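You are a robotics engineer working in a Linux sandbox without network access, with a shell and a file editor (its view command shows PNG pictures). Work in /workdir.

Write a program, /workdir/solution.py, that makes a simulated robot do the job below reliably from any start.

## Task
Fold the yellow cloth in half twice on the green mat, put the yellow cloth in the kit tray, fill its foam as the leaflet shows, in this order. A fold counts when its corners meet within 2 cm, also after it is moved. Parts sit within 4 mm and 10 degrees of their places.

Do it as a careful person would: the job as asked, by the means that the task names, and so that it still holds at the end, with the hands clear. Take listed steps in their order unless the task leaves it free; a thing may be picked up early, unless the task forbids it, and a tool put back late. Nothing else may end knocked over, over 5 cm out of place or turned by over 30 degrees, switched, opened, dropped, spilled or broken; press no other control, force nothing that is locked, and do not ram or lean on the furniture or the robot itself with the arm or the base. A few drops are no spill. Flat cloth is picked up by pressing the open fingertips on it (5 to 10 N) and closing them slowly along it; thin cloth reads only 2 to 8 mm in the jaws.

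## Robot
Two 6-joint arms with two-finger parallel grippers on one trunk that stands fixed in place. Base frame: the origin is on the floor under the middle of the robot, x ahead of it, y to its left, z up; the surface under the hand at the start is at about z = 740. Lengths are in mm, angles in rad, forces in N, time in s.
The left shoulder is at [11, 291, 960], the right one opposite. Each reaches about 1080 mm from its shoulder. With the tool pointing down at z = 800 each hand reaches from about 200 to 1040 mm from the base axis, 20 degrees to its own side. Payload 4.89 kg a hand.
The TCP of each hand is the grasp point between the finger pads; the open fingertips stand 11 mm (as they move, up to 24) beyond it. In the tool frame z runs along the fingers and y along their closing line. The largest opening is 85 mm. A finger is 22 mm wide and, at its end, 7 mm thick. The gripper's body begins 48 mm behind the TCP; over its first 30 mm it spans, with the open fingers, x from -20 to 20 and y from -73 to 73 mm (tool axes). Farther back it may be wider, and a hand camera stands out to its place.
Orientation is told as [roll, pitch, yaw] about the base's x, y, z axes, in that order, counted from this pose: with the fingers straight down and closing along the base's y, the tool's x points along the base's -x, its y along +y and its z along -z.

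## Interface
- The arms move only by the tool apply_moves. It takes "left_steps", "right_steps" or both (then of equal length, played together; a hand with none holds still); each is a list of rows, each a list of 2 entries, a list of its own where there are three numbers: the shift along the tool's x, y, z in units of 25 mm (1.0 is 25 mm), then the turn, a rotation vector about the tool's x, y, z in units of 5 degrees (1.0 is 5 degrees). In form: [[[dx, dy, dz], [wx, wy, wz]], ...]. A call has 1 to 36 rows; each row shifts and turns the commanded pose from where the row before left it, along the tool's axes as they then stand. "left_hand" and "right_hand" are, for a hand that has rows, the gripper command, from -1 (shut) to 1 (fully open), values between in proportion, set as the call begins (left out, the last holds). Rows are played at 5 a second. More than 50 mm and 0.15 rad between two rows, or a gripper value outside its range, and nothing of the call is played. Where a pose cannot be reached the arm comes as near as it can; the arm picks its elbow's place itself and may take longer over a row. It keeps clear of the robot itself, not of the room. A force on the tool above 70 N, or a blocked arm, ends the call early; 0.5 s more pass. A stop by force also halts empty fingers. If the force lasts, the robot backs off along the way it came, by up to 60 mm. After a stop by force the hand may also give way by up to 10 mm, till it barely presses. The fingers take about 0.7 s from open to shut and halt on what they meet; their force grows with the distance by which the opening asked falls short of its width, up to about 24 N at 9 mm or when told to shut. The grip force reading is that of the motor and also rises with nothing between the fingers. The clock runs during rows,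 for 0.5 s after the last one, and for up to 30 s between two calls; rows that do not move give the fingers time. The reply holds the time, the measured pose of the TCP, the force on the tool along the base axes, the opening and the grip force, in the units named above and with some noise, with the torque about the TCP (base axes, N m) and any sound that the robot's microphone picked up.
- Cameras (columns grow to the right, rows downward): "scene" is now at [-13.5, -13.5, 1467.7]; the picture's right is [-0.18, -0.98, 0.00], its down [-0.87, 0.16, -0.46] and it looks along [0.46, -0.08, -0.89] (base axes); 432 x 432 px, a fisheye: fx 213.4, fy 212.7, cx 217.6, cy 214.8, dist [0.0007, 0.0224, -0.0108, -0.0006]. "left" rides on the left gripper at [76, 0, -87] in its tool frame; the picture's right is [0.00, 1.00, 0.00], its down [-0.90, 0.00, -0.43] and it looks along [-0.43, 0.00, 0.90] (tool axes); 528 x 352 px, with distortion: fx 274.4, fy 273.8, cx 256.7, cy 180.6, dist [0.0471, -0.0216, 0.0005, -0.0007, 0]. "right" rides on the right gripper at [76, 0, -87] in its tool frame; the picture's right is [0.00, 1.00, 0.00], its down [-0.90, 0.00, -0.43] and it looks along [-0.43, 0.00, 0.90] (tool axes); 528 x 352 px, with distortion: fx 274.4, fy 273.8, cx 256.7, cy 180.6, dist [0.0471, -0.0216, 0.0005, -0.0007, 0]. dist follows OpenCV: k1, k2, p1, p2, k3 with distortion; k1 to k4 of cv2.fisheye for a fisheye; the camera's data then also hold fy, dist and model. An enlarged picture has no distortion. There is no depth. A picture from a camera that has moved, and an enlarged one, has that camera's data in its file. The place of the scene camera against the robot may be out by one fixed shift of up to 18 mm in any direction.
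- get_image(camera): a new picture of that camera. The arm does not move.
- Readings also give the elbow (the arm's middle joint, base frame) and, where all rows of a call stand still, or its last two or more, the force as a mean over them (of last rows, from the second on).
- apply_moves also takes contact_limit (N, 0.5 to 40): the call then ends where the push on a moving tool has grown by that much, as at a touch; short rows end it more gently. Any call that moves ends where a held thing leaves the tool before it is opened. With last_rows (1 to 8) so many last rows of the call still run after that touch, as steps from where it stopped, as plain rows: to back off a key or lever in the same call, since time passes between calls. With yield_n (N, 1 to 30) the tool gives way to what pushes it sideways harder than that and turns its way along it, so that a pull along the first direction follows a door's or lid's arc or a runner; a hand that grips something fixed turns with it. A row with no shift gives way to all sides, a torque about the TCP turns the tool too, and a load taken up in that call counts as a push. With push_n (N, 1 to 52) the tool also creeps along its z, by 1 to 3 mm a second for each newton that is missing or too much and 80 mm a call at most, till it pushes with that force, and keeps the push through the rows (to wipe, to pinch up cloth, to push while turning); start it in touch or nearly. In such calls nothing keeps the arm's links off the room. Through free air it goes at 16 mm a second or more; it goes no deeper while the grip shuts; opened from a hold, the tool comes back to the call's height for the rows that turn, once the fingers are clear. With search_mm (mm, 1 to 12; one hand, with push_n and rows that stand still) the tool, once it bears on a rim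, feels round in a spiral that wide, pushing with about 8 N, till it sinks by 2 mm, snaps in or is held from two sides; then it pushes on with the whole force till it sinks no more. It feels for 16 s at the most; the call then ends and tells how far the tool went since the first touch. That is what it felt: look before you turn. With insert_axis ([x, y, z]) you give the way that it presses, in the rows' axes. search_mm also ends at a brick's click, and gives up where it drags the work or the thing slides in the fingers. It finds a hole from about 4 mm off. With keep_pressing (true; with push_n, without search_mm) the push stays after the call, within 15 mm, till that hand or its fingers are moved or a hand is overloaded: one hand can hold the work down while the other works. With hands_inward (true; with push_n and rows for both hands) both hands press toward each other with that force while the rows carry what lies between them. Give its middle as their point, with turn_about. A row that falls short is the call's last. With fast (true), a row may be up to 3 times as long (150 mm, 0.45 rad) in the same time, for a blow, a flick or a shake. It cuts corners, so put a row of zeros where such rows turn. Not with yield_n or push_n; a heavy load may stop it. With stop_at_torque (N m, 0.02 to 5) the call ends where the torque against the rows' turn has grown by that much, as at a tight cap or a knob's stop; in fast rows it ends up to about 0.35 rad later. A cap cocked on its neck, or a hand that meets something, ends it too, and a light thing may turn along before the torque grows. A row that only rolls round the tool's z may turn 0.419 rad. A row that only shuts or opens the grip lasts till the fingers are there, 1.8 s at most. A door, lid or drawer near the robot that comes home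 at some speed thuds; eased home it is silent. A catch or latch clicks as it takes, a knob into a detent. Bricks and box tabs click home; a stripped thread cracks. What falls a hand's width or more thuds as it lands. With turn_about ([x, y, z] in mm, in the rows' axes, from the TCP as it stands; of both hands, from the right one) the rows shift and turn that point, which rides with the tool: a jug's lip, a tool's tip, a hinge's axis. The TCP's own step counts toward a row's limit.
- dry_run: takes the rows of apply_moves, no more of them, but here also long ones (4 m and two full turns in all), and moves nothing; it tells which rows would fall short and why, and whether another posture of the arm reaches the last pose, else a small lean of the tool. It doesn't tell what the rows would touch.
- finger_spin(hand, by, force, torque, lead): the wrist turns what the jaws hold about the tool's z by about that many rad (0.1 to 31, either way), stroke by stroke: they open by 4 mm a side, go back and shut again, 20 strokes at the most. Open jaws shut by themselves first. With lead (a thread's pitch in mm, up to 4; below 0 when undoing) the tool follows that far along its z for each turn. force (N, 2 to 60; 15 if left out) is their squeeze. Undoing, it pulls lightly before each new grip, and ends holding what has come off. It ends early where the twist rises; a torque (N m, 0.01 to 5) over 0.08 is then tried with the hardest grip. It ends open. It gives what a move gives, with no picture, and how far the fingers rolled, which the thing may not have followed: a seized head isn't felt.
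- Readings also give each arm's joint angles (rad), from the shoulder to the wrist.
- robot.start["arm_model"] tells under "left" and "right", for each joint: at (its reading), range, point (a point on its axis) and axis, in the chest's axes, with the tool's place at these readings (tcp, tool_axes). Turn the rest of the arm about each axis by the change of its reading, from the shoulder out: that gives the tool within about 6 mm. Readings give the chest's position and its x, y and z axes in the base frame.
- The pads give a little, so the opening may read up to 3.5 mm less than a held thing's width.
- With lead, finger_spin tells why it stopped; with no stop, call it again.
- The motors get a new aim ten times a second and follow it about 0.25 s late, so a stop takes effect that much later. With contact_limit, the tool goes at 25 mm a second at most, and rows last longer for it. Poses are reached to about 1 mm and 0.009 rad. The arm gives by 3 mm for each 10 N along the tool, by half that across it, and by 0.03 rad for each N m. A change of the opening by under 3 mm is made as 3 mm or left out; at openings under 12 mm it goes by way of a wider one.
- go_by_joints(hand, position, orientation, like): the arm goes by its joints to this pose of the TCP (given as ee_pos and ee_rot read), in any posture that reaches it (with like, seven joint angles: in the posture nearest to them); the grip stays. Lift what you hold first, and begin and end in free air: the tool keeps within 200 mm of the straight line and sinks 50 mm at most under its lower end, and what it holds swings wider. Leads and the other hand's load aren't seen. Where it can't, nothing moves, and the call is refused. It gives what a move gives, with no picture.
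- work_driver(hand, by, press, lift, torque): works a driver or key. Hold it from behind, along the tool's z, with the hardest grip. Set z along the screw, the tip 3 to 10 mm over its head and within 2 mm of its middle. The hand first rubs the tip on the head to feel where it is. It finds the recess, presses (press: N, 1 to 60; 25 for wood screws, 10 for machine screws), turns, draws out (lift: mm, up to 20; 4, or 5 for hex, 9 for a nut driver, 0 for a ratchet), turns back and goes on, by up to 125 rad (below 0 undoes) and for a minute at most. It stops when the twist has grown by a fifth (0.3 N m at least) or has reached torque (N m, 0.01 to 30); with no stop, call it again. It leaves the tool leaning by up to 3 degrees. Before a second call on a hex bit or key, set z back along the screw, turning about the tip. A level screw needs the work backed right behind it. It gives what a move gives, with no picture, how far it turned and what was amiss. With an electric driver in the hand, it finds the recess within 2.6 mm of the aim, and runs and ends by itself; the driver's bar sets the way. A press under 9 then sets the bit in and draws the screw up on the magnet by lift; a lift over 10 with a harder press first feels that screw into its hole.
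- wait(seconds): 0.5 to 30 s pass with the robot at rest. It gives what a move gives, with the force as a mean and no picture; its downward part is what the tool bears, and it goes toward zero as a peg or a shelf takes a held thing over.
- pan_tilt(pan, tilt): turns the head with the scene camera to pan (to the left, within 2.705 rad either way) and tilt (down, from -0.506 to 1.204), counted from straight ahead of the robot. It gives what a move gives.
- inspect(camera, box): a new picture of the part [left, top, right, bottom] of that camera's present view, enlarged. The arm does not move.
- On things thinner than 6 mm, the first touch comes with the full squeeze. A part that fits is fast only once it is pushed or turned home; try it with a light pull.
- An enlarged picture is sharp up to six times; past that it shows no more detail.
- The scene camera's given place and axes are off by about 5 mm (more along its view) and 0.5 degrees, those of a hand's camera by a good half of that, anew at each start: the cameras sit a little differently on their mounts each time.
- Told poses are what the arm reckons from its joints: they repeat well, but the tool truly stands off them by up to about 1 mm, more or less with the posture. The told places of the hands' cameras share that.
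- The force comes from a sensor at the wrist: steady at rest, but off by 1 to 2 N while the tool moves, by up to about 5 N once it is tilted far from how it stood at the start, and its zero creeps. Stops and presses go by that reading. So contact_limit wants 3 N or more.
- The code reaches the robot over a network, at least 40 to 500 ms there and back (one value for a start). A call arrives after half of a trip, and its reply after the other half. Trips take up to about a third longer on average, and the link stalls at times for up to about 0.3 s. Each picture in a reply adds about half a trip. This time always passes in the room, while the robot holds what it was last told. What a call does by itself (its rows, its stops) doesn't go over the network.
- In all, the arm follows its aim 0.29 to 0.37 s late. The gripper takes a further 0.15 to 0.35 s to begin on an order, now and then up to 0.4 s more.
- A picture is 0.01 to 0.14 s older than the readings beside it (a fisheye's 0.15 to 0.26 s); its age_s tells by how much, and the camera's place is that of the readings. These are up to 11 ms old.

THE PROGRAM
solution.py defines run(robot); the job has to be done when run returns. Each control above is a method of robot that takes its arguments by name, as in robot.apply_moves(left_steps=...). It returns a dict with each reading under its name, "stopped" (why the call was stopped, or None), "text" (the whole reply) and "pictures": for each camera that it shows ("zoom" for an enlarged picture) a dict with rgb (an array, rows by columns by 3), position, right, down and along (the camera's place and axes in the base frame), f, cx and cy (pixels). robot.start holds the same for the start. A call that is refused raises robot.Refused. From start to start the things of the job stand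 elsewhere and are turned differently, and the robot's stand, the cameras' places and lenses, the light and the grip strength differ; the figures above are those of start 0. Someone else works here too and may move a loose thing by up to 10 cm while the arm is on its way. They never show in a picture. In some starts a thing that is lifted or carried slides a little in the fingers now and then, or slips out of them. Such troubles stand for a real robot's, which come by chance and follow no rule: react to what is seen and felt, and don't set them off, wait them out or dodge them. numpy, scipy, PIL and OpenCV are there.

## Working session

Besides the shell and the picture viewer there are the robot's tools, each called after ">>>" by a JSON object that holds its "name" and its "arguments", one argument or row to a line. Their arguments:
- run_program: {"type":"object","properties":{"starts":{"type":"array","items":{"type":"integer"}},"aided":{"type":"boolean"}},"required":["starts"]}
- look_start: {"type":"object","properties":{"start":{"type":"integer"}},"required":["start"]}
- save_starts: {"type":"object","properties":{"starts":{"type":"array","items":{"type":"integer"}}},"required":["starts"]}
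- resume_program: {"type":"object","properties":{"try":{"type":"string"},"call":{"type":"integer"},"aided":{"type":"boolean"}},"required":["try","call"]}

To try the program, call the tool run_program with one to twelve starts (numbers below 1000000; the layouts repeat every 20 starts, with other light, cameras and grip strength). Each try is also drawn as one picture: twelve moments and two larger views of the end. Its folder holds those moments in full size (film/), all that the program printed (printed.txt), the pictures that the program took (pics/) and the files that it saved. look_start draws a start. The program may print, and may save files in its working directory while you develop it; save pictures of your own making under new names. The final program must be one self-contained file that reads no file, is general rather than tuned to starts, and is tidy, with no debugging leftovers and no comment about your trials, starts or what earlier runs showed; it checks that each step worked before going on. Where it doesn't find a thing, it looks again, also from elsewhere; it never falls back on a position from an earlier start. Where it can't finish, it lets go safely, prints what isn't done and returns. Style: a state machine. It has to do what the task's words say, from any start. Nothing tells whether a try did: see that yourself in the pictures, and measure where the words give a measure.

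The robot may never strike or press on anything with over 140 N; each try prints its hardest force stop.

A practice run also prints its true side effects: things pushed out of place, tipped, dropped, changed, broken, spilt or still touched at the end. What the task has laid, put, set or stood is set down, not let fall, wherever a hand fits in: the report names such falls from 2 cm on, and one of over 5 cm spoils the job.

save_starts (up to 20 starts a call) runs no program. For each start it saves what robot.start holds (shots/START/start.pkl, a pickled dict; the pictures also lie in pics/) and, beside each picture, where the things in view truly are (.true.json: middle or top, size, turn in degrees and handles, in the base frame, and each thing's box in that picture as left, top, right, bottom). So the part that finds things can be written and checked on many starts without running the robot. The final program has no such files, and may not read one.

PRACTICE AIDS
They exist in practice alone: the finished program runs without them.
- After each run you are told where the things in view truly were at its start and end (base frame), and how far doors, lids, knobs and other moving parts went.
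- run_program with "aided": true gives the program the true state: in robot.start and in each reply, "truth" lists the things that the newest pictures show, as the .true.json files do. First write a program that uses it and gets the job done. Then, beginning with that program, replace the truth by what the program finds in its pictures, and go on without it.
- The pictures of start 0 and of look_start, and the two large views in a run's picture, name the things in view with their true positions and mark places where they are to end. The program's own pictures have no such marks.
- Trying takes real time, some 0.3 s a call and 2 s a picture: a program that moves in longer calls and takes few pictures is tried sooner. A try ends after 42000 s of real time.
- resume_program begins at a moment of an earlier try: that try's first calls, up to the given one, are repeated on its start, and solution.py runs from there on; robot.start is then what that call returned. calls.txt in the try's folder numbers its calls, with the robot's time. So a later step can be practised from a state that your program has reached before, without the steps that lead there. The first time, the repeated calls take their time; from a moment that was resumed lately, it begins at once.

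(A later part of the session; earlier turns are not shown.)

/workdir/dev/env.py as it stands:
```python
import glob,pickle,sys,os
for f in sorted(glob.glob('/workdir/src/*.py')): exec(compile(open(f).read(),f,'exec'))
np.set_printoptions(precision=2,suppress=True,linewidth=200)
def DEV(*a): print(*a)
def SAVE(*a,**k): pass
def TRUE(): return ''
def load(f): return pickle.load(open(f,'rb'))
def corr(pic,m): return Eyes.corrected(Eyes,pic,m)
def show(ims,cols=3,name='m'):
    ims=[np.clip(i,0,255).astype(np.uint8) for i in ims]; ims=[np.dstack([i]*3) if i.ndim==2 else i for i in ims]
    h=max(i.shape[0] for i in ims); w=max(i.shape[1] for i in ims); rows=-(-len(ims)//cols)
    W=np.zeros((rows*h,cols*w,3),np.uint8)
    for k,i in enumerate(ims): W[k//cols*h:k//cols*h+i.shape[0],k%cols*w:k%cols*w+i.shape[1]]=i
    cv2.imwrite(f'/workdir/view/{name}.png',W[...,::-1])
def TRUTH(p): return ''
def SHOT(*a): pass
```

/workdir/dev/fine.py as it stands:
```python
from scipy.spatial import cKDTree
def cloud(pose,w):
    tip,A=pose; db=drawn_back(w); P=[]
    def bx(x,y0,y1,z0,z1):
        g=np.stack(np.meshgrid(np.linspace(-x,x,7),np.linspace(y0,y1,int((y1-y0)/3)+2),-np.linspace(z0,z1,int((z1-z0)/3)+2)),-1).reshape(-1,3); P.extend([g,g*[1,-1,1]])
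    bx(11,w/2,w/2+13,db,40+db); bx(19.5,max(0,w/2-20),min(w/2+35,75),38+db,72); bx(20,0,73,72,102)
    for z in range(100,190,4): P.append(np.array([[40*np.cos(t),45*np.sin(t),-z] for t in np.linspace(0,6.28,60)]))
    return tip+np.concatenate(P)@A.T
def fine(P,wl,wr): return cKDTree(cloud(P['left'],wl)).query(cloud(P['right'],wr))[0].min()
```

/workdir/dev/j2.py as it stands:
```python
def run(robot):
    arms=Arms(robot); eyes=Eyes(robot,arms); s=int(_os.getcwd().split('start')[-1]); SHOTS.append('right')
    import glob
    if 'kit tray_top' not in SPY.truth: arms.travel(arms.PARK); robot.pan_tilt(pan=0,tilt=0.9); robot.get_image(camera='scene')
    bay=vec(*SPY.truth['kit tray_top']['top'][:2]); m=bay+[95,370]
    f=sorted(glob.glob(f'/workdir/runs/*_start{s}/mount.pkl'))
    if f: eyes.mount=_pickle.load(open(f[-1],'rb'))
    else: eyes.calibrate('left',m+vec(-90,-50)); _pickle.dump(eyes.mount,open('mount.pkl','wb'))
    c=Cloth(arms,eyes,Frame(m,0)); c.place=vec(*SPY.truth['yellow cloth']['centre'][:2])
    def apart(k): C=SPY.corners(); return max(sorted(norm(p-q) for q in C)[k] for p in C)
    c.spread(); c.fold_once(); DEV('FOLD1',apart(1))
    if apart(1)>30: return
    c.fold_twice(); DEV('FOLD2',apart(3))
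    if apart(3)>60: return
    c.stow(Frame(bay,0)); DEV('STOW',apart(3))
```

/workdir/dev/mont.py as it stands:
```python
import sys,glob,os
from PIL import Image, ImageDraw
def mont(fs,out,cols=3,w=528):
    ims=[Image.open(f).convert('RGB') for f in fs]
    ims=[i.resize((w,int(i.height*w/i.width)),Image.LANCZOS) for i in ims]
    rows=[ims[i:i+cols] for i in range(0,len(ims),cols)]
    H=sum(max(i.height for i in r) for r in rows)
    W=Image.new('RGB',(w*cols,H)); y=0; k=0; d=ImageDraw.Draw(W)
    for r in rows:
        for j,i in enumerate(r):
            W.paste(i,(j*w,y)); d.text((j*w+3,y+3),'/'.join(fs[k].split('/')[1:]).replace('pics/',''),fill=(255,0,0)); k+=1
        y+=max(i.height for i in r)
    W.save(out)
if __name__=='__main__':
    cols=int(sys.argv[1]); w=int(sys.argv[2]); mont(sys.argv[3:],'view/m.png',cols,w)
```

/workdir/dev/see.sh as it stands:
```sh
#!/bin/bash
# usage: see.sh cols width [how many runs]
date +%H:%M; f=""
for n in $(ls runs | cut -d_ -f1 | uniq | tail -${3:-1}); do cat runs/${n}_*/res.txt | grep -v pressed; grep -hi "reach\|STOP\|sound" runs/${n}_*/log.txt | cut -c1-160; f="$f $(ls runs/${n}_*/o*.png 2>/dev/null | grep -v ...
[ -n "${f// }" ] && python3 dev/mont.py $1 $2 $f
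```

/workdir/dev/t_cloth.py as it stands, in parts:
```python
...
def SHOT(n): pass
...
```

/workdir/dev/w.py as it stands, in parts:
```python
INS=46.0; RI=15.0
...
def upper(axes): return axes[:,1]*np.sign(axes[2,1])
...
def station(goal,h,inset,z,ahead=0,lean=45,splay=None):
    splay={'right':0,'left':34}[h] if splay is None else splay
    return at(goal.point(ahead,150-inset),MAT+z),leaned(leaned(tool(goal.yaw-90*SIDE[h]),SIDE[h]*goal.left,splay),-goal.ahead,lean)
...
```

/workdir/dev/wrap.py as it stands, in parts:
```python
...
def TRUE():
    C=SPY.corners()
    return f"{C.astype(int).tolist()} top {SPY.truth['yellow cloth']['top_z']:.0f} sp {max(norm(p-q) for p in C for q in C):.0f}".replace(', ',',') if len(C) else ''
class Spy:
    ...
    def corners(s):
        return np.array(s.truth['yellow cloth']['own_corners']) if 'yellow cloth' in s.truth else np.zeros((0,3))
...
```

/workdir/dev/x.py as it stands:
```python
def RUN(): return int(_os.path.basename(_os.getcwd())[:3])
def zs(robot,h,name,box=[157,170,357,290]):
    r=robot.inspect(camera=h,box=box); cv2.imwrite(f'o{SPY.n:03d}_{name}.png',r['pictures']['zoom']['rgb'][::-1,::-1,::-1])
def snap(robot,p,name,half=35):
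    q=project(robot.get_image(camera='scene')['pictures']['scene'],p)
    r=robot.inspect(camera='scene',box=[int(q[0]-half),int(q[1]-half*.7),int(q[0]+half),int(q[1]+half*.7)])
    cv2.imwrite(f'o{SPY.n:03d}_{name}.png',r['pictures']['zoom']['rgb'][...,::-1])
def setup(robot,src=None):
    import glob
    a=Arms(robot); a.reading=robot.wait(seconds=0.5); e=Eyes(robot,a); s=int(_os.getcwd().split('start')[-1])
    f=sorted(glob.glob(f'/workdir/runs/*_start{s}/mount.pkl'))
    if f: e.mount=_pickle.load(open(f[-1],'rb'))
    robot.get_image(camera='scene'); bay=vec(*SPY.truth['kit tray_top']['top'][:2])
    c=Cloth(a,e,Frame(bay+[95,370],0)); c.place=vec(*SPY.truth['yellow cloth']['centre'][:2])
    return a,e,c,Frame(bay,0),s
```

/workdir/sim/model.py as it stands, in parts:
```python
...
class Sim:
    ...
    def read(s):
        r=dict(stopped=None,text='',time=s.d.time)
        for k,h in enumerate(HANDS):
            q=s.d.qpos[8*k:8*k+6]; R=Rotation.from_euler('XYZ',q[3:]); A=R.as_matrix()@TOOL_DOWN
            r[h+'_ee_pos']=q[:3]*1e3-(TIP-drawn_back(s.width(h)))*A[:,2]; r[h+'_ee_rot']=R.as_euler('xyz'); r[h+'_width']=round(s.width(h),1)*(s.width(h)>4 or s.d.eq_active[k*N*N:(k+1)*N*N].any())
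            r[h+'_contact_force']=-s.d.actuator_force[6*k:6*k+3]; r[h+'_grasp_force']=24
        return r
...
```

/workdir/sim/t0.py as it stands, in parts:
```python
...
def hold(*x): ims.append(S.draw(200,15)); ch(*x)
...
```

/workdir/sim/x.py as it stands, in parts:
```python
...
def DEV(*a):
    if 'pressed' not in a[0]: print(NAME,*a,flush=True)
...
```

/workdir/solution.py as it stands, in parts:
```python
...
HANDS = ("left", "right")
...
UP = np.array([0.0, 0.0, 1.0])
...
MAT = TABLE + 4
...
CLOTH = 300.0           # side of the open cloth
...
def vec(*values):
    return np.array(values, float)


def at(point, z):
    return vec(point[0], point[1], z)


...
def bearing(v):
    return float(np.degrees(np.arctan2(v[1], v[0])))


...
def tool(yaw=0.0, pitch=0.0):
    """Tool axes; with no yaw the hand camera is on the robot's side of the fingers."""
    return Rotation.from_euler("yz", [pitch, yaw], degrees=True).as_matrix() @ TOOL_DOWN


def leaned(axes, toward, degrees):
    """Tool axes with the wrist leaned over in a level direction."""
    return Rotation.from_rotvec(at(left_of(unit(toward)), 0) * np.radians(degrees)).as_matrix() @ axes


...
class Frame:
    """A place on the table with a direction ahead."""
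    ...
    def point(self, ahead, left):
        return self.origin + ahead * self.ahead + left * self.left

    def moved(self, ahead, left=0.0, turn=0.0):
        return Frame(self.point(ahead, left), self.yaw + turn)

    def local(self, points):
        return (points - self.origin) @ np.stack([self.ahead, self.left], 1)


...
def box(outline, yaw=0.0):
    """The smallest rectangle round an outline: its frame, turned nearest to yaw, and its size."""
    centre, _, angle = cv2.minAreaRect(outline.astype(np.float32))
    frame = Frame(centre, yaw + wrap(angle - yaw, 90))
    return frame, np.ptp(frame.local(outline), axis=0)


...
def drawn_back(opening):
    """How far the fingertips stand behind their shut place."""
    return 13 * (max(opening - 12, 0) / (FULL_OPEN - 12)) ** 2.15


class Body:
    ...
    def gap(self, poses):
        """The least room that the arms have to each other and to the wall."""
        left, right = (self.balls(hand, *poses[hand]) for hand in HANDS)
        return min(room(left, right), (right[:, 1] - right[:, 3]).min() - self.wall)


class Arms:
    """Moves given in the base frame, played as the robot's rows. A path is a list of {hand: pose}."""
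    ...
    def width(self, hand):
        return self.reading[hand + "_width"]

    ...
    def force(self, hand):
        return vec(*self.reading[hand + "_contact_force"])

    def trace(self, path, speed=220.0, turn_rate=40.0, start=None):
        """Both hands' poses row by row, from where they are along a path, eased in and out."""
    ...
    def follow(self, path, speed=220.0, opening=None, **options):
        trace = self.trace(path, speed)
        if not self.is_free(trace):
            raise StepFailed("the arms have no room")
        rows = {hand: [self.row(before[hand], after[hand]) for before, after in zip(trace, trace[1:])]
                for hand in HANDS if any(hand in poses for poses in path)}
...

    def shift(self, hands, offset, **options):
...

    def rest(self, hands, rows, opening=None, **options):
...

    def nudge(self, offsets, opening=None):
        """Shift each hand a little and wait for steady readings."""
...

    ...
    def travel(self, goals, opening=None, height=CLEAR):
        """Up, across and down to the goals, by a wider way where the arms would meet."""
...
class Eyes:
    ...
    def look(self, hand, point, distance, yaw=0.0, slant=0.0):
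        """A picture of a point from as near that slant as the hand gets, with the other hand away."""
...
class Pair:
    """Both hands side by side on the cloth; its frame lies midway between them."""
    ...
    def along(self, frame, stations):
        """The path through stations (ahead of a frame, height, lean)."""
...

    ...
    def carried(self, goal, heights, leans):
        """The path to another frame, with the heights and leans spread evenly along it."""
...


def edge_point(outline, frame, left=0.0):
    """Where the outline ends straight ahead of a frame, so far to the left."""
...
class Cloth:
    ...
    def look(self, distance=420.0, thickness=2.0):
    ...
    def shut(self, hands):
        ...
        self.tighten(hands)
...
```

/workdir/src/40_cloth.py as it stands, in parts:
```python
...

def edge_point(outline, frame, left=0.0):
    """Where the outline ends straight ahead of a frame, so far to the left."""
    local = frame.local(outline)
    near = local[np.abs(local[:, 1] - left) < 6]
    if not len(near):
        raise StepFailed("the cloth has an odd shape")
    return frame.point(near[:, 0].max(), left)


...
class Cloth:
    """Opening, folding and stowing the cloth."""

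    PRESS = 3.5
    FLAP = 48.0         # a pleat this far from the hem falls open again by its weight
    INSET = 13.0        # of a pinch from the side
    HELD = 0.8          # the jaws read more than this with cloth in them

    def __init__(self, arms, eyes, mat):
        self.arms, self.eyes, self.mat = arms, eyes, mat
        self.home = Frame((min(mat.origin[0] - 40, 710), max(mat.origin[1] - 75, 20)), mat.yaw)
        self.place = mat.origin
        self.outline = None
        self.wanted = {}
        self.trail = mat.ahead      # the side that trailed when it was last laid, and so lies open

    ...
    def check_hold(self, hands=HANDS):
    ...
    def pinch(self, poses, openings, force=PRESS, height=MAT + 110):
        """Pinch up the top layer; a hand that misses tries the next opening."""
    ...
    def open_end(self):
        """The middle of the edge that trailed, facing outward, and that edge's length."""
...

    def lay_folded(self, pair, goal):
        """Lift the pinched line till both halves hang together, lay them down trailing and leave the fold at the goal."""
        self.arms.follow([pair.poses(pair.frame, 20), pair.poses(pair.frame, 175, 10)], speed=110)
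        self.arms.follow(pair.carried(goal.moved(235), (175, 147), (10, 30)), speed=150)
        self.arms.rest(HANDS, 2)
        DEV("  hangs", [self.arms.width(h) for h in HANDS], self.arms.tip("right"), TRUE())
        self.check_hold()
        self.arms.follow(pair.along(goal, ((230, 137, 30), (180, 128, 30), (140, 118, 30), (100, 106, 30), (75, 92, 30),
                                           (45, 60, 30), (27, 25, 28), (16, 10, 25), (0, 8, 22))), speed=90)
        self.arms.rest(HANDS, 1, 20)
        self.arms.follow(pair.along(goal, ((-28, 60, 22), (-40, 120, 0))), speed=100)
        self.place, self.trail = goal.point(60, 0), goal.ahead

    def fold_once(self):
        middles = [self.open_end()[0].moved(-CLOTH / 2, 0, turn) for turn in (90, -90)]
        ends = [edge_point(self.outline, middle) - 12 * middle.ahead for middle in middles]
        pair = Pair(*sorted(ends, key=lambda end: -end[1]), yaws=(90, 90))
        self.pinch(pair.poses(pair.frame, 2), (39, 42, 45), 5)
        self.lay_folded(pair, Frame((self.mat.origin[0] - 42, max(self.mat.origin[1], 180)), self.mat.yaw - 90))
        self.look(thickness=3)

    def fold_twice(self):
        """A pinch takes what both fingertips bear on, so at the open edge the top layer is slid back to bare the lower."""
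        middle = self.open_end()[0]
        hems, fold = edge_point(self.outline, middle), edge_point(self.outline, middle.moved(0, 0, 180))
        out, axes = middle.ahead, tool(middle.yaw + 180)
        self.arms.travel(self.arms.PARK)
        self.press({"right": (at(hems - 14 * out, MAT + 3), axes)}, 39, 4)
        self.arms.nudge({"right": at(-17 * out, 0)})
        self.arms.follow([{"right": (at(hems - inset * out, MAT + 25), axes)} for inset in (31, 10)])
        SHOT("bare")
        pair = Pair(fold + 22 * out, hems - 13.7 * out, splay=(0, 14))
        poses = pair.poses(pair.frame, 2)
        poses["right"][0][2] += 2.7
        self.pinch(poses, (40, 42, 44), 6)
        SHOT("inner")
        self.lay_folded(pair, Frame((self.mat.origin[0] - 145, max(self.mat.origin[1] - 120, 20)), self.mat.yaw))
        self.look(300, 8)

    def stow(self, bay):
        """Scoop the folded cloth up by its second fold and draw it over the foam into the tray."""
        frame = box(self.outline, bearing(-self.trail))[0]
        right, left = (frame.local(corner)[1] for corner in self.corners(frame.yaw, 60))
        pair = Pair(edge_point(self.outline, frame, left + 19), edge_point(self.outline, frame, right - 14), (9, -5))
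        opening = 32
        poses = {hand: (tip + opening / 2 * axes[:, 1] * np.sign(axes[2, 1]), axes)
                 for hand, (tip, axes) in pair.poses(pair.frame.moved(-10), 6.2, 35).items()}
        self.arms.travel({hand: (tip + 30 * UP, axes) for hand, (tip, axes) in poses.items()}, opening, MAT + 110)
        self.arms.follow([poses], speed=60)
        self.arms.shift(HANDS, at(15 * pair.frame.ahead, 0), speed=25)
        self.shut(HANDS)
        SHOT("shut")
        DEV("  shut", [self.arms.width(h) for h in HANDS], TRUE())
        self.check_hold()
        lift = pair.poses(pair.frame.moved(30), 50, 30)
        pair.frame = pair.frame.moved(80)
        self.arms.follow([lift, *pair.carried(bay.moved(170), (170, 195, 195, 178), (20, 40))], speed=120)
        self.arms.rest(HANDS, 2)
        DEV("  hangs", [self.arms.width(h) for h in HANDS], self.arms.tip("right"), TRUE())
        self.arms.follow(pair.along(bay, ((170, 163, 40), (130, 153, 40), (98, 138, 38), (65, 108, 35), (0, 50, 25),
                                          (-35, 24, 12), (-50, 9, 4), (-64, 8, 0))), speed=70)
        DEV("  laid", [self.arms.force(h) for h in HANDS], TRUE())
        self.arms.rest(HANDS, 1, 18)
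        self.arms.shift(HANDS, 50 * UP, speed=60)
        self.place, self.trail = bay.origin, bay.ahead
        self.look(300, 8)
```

View /workdir/view/m.png

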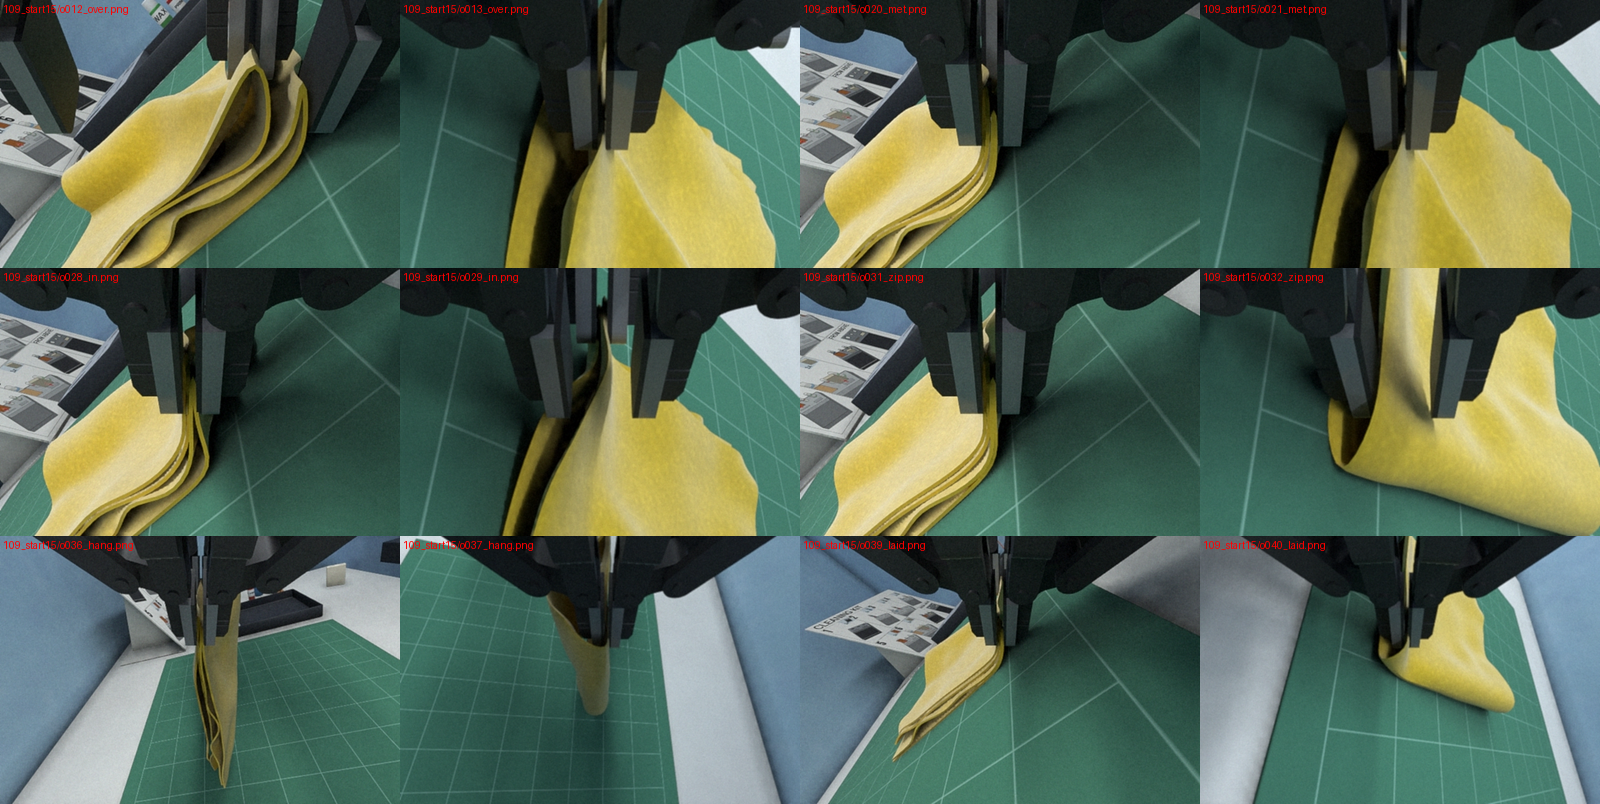

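```bash
cd /workdir
cat >> dev/w.py <<'E'
def release(a,c,goal,see):
    a.rest(['right'],1,14); a.follow([{'right':station(goal,'right',INS,48,-25)},{'right':station(goal,'right',INS+110,70,-25)}],speed=100)
    a.rest(['left'],1,12); a.follow([{'left':station(goal,'left',RI,11,3,splay=0)}],speed=60); c.shut(['left'])
    a.follow([{'left':station(goal,'left',RI,6,0,-5,0)}],speed=60); DEV('up',a.width('left'),a.force('left'),TRUE()); see('up')
    a.rest(['left'],1,16); a.shift(['left'],30*UP,speed=60); see('off'); c.place=goal.point(60,75); c.trail=goal.ahead
def retake(a,c,see,lean=35,push=15,opening=36):
    frame=box(c.outline,bearing(-c.trail))[0]; right,left=(frame.local(q)[1] for q in c.corners(frame.yaw,60))
    pair=Pair(edge_point(c.outline,frame,left+16),edge_point(c.outline,frame,right-16),(9,0)); DEV('pair',pair.frame.origin,pair.frame.yaw,pair.half)
    poses={h:(t+opening/2*upper(A),A) for h,(t,A) in pair.poses(pair.frame.moved(-8),6.2,lean).items()}
    a.travel({h:(t+30*UP,A) for h,(t,A) in poses.items()},opening,MAT+110); a.follow([poses],speed=60); a.shift(HANDS,at(push*pair.frame.ahead,0),speed=25); see('under')
    c.shut(HANDS); DEV('shut',[a.width(h) for h in HANDS],TRUE()); see('shut'); return pair
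def totray(a,c,pair,bay,see):
    lift=pair.poses(pair.frame.moved(30),50,30); pair.frame=pair.frame.moved(80)
    a.follow([lift,*pair.carried(bay.moved(170),(170,195,195,178),(20,40))],speed=120); a.rest(HANDS,2); DEV("hangs",[a.width(h) for h in HANDS],TRUE()); see('hang')
    a.follow(pair.along(bay,((170,163,40),(130,153,40),(98,138,38),(65,108,35),(0,50,25),(-35,24,12),(-50,9,4),(-64,8,0))),speed=70); DEV("laid",TRUE())
    a.rest(HANDS,1,18); a.shift(HANDS,50*UP,speed=60); c.place,c.trail=bay.origin,bay.ahead; c.look(300,8)
E
cat > dev/u4.py <<'E'
def run(robot):
    a,e,c,bay,s=setup(robot); goal=Frame((c.mat.origin[0]-145,c.mat.origin[1]-30),0)
    def see(n):
        for h in HANDS[:1 if n in('up','off') else 2]: zs(robot,h,n,[127,130,387,300] if n not in('hang','laid') else [0,0,527,351])
    release(a,c,goal,see); c.look(300,8); totray(a,c,retake(a,c,see),bay,see)
E
cat src/*.py dev/x.py dev/w.py dev/u4.py dev/wrap.py > solution.py
```

```text
(no output)
```

>>> {"name": "resume_program", "arguments": {
  "try": "109_start15",
  "call": 65,
  "aided": true
}}

```text
start 15: the program ran to its end; ended at 188 s after 33 calls; force stops 0; side effects: none; picture: runs/110_start15/film.png
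truly, at the start (base frame, mm): yellow cloth middle [758.0, 174.0, 758.0], its own corners [[750.0, 235.0, 745.0], [679.0, 204.0, 745.0], [842.0, 91.0, 745.0], [882.0, 226.0, 746.0]], 36% lying open; green mat top [725.0, 80.0, 744.0], turned 90.0 degrees; kit tray top [630.0, -290.0, 744.0], turned -90.0 degrees; blue spray bottle middle [612.0, -525.0, 789.0], turned -91.0 degrees; red primer bottle middle [650.0, -459.0, 774.0], turned -43.0 degrees; green wax tube middle [695.0, -547.0, 780.0], turned 94.0 degrees; pocket squeegee middle [559.0, -445.0, 789.0], turned -90.0 degrees; felt block middle [394.0, -405.0, 770.0], turned -21.0 degrees; kit tray middle [680.0, -290.0, 755.0], turned -90.0 degrees; cleaning kit leaflet middle [961.0, -400.0, 873.0], turned -93.0 degrees
truly, at the end (base frame, mm): yellow cloth middle [627.0, -288.0, 748.0], its own corners [[696.0, -213.0, 745.0], [698.0, -233.0, 749.0], [697.0, -220.0, 752.0], [696.0, -215.0, 747.0]], 26% lying open; green mat top [725.0, 80.0, 744.0], turned 90.0 degrees; kit tray top [630.0, -290.0, 744.0], turned -90.0 degrees; blue spray bottle middle [612.0, -525.0, 789.0], turned -91.0 degrees; red primer bottle middle [650.0, -459.0, 774.0], turned -43.0 degrees; green wax tube middle [695.0, -547.0, 780.0], turned 94.0 degrees; pocket squeegee middle [559.0, -445.0, 789.0], turned -90.0 degrees; felt block middle [394.0, -405.0, 770.0], turned -21.0 degrees; kit tray middle [680.0, -290.0, 755.0], turned -90.0 degrees; cleaning kit leaflet middle [961.0, -400.0, 873.0], turned -93.0 degrees
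```

```bash
cd /workdir && dev/see.sh 5 320 2>&1 | cut -c1-200 | head -30
```

```text
23:13
8 up 3.6 [ 3.5 -0.3  5.3] [[715,201,745],[711,184,751],[711,189,750],[709,198,747]] top 769 sp 18
15 look 21423 [152. 147.] 0.0 [[715,201,745],[712,183,752],[712,188,751],[709,198,747]] top 770 sp 20
15 pair [565.  127.5] -2.1 53.5
21 shut [3.1, 2.1] [[715,201,745],[718,177,746],[715,188,752],[709,198,747]] top 767 sp 24
25 hangs [3.1, 2.1] [[811,-214,782],[826,-226,791],[828,-218,790],[813,-214,787]] top 929 sp 21
28 laid [[696,-213,745],[698,-232,749],[697,-220,752],[696,-215,747]] top 764 sp 20
33 look 22114 [154. 152.] 0.0 [[696,-213,745],[698,-233,749],[697,-220,752],[696,-215,747]] top 761 sp 20
```

View /workdir/view/m.png

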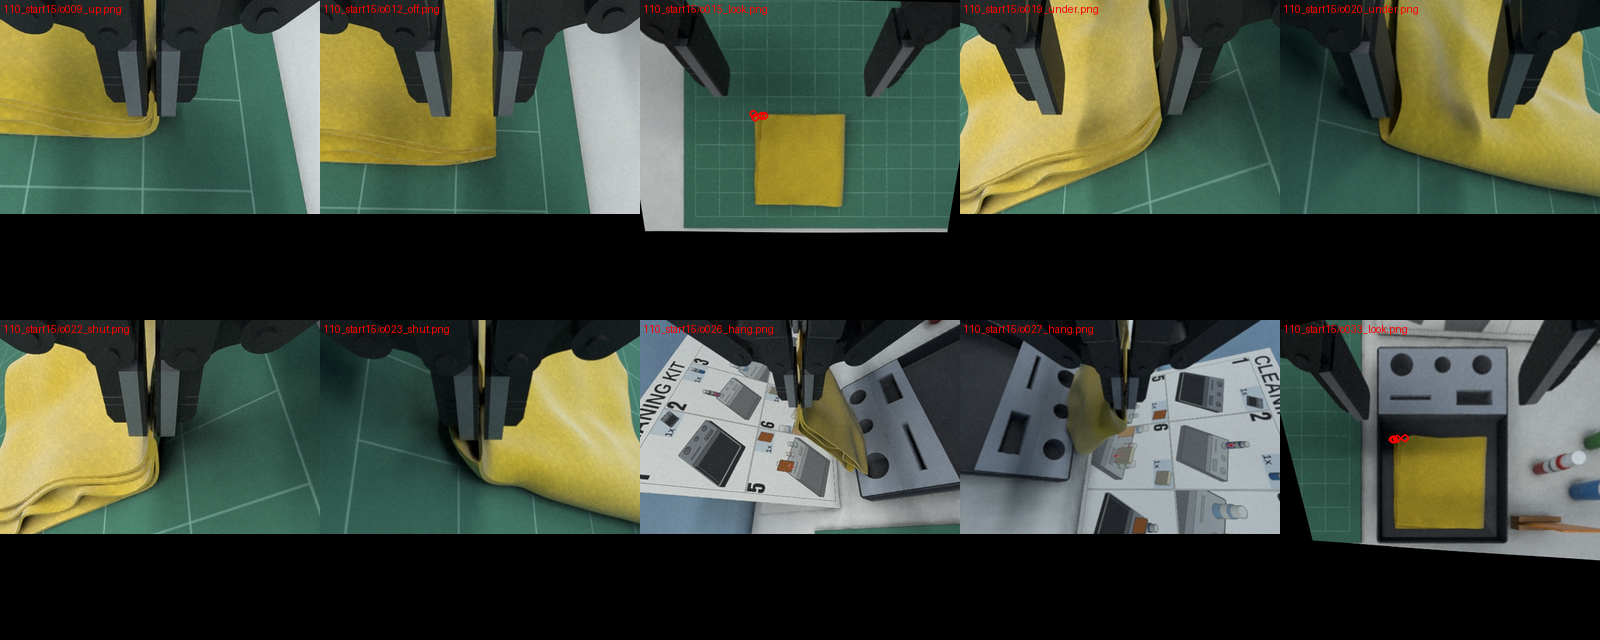

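```bash
cd /workdir && cp src/40_cloth.py dev/cloth_v9.txt && python3 - <<'E'
s=open('src/40_cloth.py').read(); i=s.index('    def lay_folded')
s=s[:i]+'''    def fold_once(self):
        """Lift the middle line till both halves hang together and lay them down trailing; both hands keep their hold."""
        middles = sorted((self.open_end()[0].moved(-CLOTH / 2, 0, turn) for turn in (90, -90)), key=lambda middle: -middle.ahead[1])
        insets = self.INSET, self.FREE_END
        pair = Pair(*(edge_point(self.outline, middle) - inset * middle.ahead for middle, inset in zip(middles, insets)), yaws=(-90, -90))
        goal = self.fold.moved(0, (insets[1] - insets[0]) / 2)
        self.pinch(pair.poses(pair.frame, 2), (39, 42, 45), 5)
        self.arms.follow([pair.poses(pair.frame, 20), pair.poses(pair.frame, 175, 10)], speed=110)
        self.arms.follow(pair.carried(goal.moved(235), (175, 147), (10, 30)), speed=150)
        self.arms.rest(HANDS, 2)
        DEV("  hangs", [self.arms.width(h) for h in HANDS], TRUE())
        self.check_hold()
        self.arms.follow(pair.along(goal, ((230, 137, 30), (180, 128, 30), (140, 118, 30), (100, 106, 30), (75, 92, 30),
                                           (45, 60, 30), (27, 28, 33), (16, 14, 35), (0, 12, 35))), speed=90)
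        self.place, self.trail = self.fold.point(60, 0), self.fold.ahead

    def on_fold(self, hand, ahead, left, height, lean=45.0, aside=0.0, turn=0.0):
        """A hand's pose about the middle of the first fold, with its wrist leaned back and aside to the left."""
        axes = leaned(tool(self.fold.yaw - 90 + turn), self.fold.left, aside)
        return {hand: (at(self.fold.point(ahead, left), MAT + height), leaned(axes, -self.fold.ahead, lean))}

    def gape(self, hand, opening, next_opening):
        """Open or close leaned jaws so that the lower finger stays in its place."""
        openings = np.linspace(opening, next_opening, int(abs(next_opening - opening) / 18) + 2)
        for before, after in zip(openings, openings[1:]):
            axes = self.arms.axes(hand)
            self.arms.nudge({hand: (after - before) / 2 * to_upper_finger(axes)
                             + (drawn_back(after) - drawn_back(before)) * axes[:, 2]}, after)

    def fold_twice(self):
        """The right hand turns its half over like a page and hands its end to the left, which presses both ends together."""
        corner = CLOTH / 2 - 15
        self.gape("left", 3, 14)
        self.arms.follow([self.on_fold("left", 3, corner, 12, aside=34)], speed=60)
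        self.gape("left", 14, 66)
        self.arms.follow([self.on_fold("right", *station) for station in self.PAGE_TURN], speed=110)
        self.arms.follow([self.on_fold("right", 5, 104, 18, turn=180)], speed=60)
        self.check_hold(["right"])
        SHOT("over")
        self.gape("left", 66, 14)
        self.shut(["left"])
        DEV("  met", [self.arms.width(h) for h in HANDS], TRUE())
        self.arms.rest(["right"], 1, 14)
        self.arms.follow([self.on_fold("right", -25, left, height, turn=180) for left, height in ((104, 48), (-6, 70))], speed=100)
        self.arms.rest(["left"], 1, 12)
        self.arms.follow([self.on_fold("left", 3, corner, 11)], speed=60)
        self.shut(["left"])
        self.arms.follow([self.on_fold("left", 0, corner, 6, -5)], speed=60)    # bent up, the ends stay easy to get under
        self.arms.rest(["left"], 1, 16)
        self.arms.shift(["left"], 30 * UP, speed=60)
        self.place = self.fold.point(60, CLOTH / 4)
        self.look(300, 8)

    def stow(self, bay):
        """Scoop the folded cloth up by its first fold and draw it over the foam into the tray."""
        frame = box(self.outline, bearing(-self.trail))[0]
        right, left = (frame.local(corner)[1] for corner in self.corners(frame.yaw, 60))
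        pair = Pair(edge_point(self.outline, frame, left + 21), edge_point(self.outline, frame, right - 16), (9, 0))
        opening = 36
        poses = {hand: (tip + opening / 2 * to_upper_finger(axes), axes)
                 for hand, (tip, axes) in pair.poses(pair.frame.moved(-8), 6.2, 35).items()}
'''+s[s.index('        self.arms.travel({hand: (tip + 30 * UP, axes) for hand, (tip, axes) in poses.items()}, opening, MAT + 110)\n        self.arms.follow([poses], speed=60)'):]
s=s.replace('''    HELD = 0.8 ''','''    FREE_END = 55.0     # of the first fold beyond the right hand, for the left to take
    PAGE_TURN = ((6, -89, 46, 35, 3, 18), (24, -71, 70, 28, 9, 32), (55, -38, 80, 25, 15, 55), (71, -2, 75, 23, 15, 78),
                 (68, 33, 65, 25, 8, 106), (50, 57, 50, 32, 2, 140), (25, 72, 34, 42, 0, 170), (6, 82, 22, 45, 0, 180))
    HELD = 0.8 ''')
s=s.replace('''        self.place = mat.origin
''','''        self.fold = Frame((mat.origin[0] - 145, min(mat.origin[1] - 30, 110)), mat.yaw)
        self.place = mat.origin
''')
s=s.replace('''def edge_point(''','''def to_upper_finger(axes):
    return axes[:, 1] * np.sign(axes[2, 1])


def edge_point(''',1)
open('src/40_cloth.py','w').write(s)
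E
sed -i "s/SHOTS.append('right')/SHOTS.append('left')/" dev/j2.py; cat src/*.py dev/j2.py dev/wrap.py > solution.py; python3 -c "import solution"; cat dev/t_cloth.py dev/fake.py | cut -c1-200
cat > /tmp/g.py <<'E'
exec(open('/workdir/dev/env.py').read()); exec(open('/workdir/dev/fine.py').read())
class R: start=load('/workdir/shots/0/start.pkl')
a=Arms(R); b=a.body; w=66
for m in product((675,775),(80,180)):
    c=Cloth(a,None,Frame(m,0)); L0=c.on_fold('left',3,135,12,aside=34)['left']; L=(L0[0]+(w-14)/2*to_upper_finger(L0[1])+drawn_back(w)*L0[1][:,2],L0[1])
    path=[c.on_fold('right',*k) for k in c.PAGE_TURN]+[c.on_fold('right',5,104,18,turn=180)]
    T=a.trace(path,110,start={'left':L,**path[0]}); print(min(round(b.gap(P)) for P in T),min(round(fine(P,w,2)) for P in T[10:]))
    p=Pair(c.fold.point(-15,136),c.fold.point(-15,24),(9,0)); print(b.gap(p.poses(p.frame,6,35)),b.gap(p.poses(Frame(vec(*m)-[160,370],0),8,0)))
E
python3 /tmp/g.py
```

```text
exec(open('/workdir/dev/env.py').read()); exec(open('/workdir/dev/fake.py').read())
def DEV(*a): pass
def SHOT(n): pass
def rect(c,sx,sy):
    t=np.linspace(-.5,.5,200); o=np.ones(200)/2
    return np.concatenate([np.c_[t,o],np.c_[o,-t],np.c_[-t,-o],np.c_[-o,t]])*[sx,sy]+c
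for mx,my in product((675,775),(80,180)):
    print(mx,my)
    r=Fake(); a=Arms(r); a.travel(a.PARK); c=Cloth(a,None,Frame((mx,my),0)); e=Eyes(r,a); e.picture=lambda h:{}; c.look=lambda d=420,*x,**k:e.look("left",at(c.place,MAT),d)
    try:
        for tr in (1,-1):
            c.place=c.home.origin; c.outline=rect(c.place,260,302); c.trail=vec(tr,0); c.shake_out(); c.look()
            c.outline=rect(c.place,260,302); c.trail=vec(tr,0); c.fold_once()
        c.outline=rect(c.place,303,152); c.fold_twice(); c.outline=rect(c.place,153,151); c.stow(Frame((mx-95,my-370),0))
    except StepFailed as e:
        import traceback; print(traceback.format_exc()[-600:])
# kinematic stand-in for offline checks
class Fake:
    class Refused(Exception): pass
    def __init__(s,n=0):
        s.start=load(f'/workdir/shots/{n}/start.pkl'); s.r={k:v for k,v in s.start.items()}; s.r['stopped']=None; s.r['text']=''; s.body=Body(s.start); s.worst=1e9
    def apply_moves(s,**kw):
        r=dict(s.r); P={h:(np.array(r[h+'_ee_pos'],float),Rotation.from_euler('xyz',r[h+'_ee_rot']).as_matrix()@TOOL_DOWN) for h in HANDS}
        n=max(len(kw.get(h+'_steps',[])) for h in HANDS); bad=set()
        for i in range(n):
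            for h in HANDS:
                if h+'_steps' in kw:
                    d,w=map(np.array,kw[h+'_steps'][i]); assert norm(d)*25<=50 and np.radians(norm(w)*5)<=0.15,(d,w)
                    p,A=P[h]; P[h]=(p+A@d*25,A@Rotation.from_rotvec(w*5,degrees=True).as_matrix())
                    if not s.body.reaches(h,P[h][0]+TIP*P[h][1][:,2],P[h][1],0): bad.add(h); where=P[h][0]
        if bad:
            import traceback; print('   REACH',bad,where,[f.name+':'+str(f.lineno) for f in traceback.extract_stack()[-5:-2]])
        for h in HANDS:
            r[h+'_ee_pos']=P[h][0]; r[h+'_ee_rot']=Rotation.from_matrix(P[h][1]@TOOL_DOWN).as_euler('xyz')
            if h+'_hand' in kw: r[h+'_width']=max(3,(kw[h+'_hand']+1)/2*85)
            z=(P[h][0]+TIP*P[h][1][:,2])[2]+drawn_back(r[h+'_width']); r[h+'_contact_force']=[0,0,max(0,MAT+2.5-z)*3.3]
        s.r=r; return r
24 11
29.741852115538848 29.741852115538848
24 11
29.741852115538848 29.741852115538848
24 11
29.741852115538848 29.741852115538848
24 11
29.741852115538848 29.741852115538848
```

```bash
cd /workdir && python3 dev/t_cloth.py
```

```text
675 80
675 180
775 80
775 180
```

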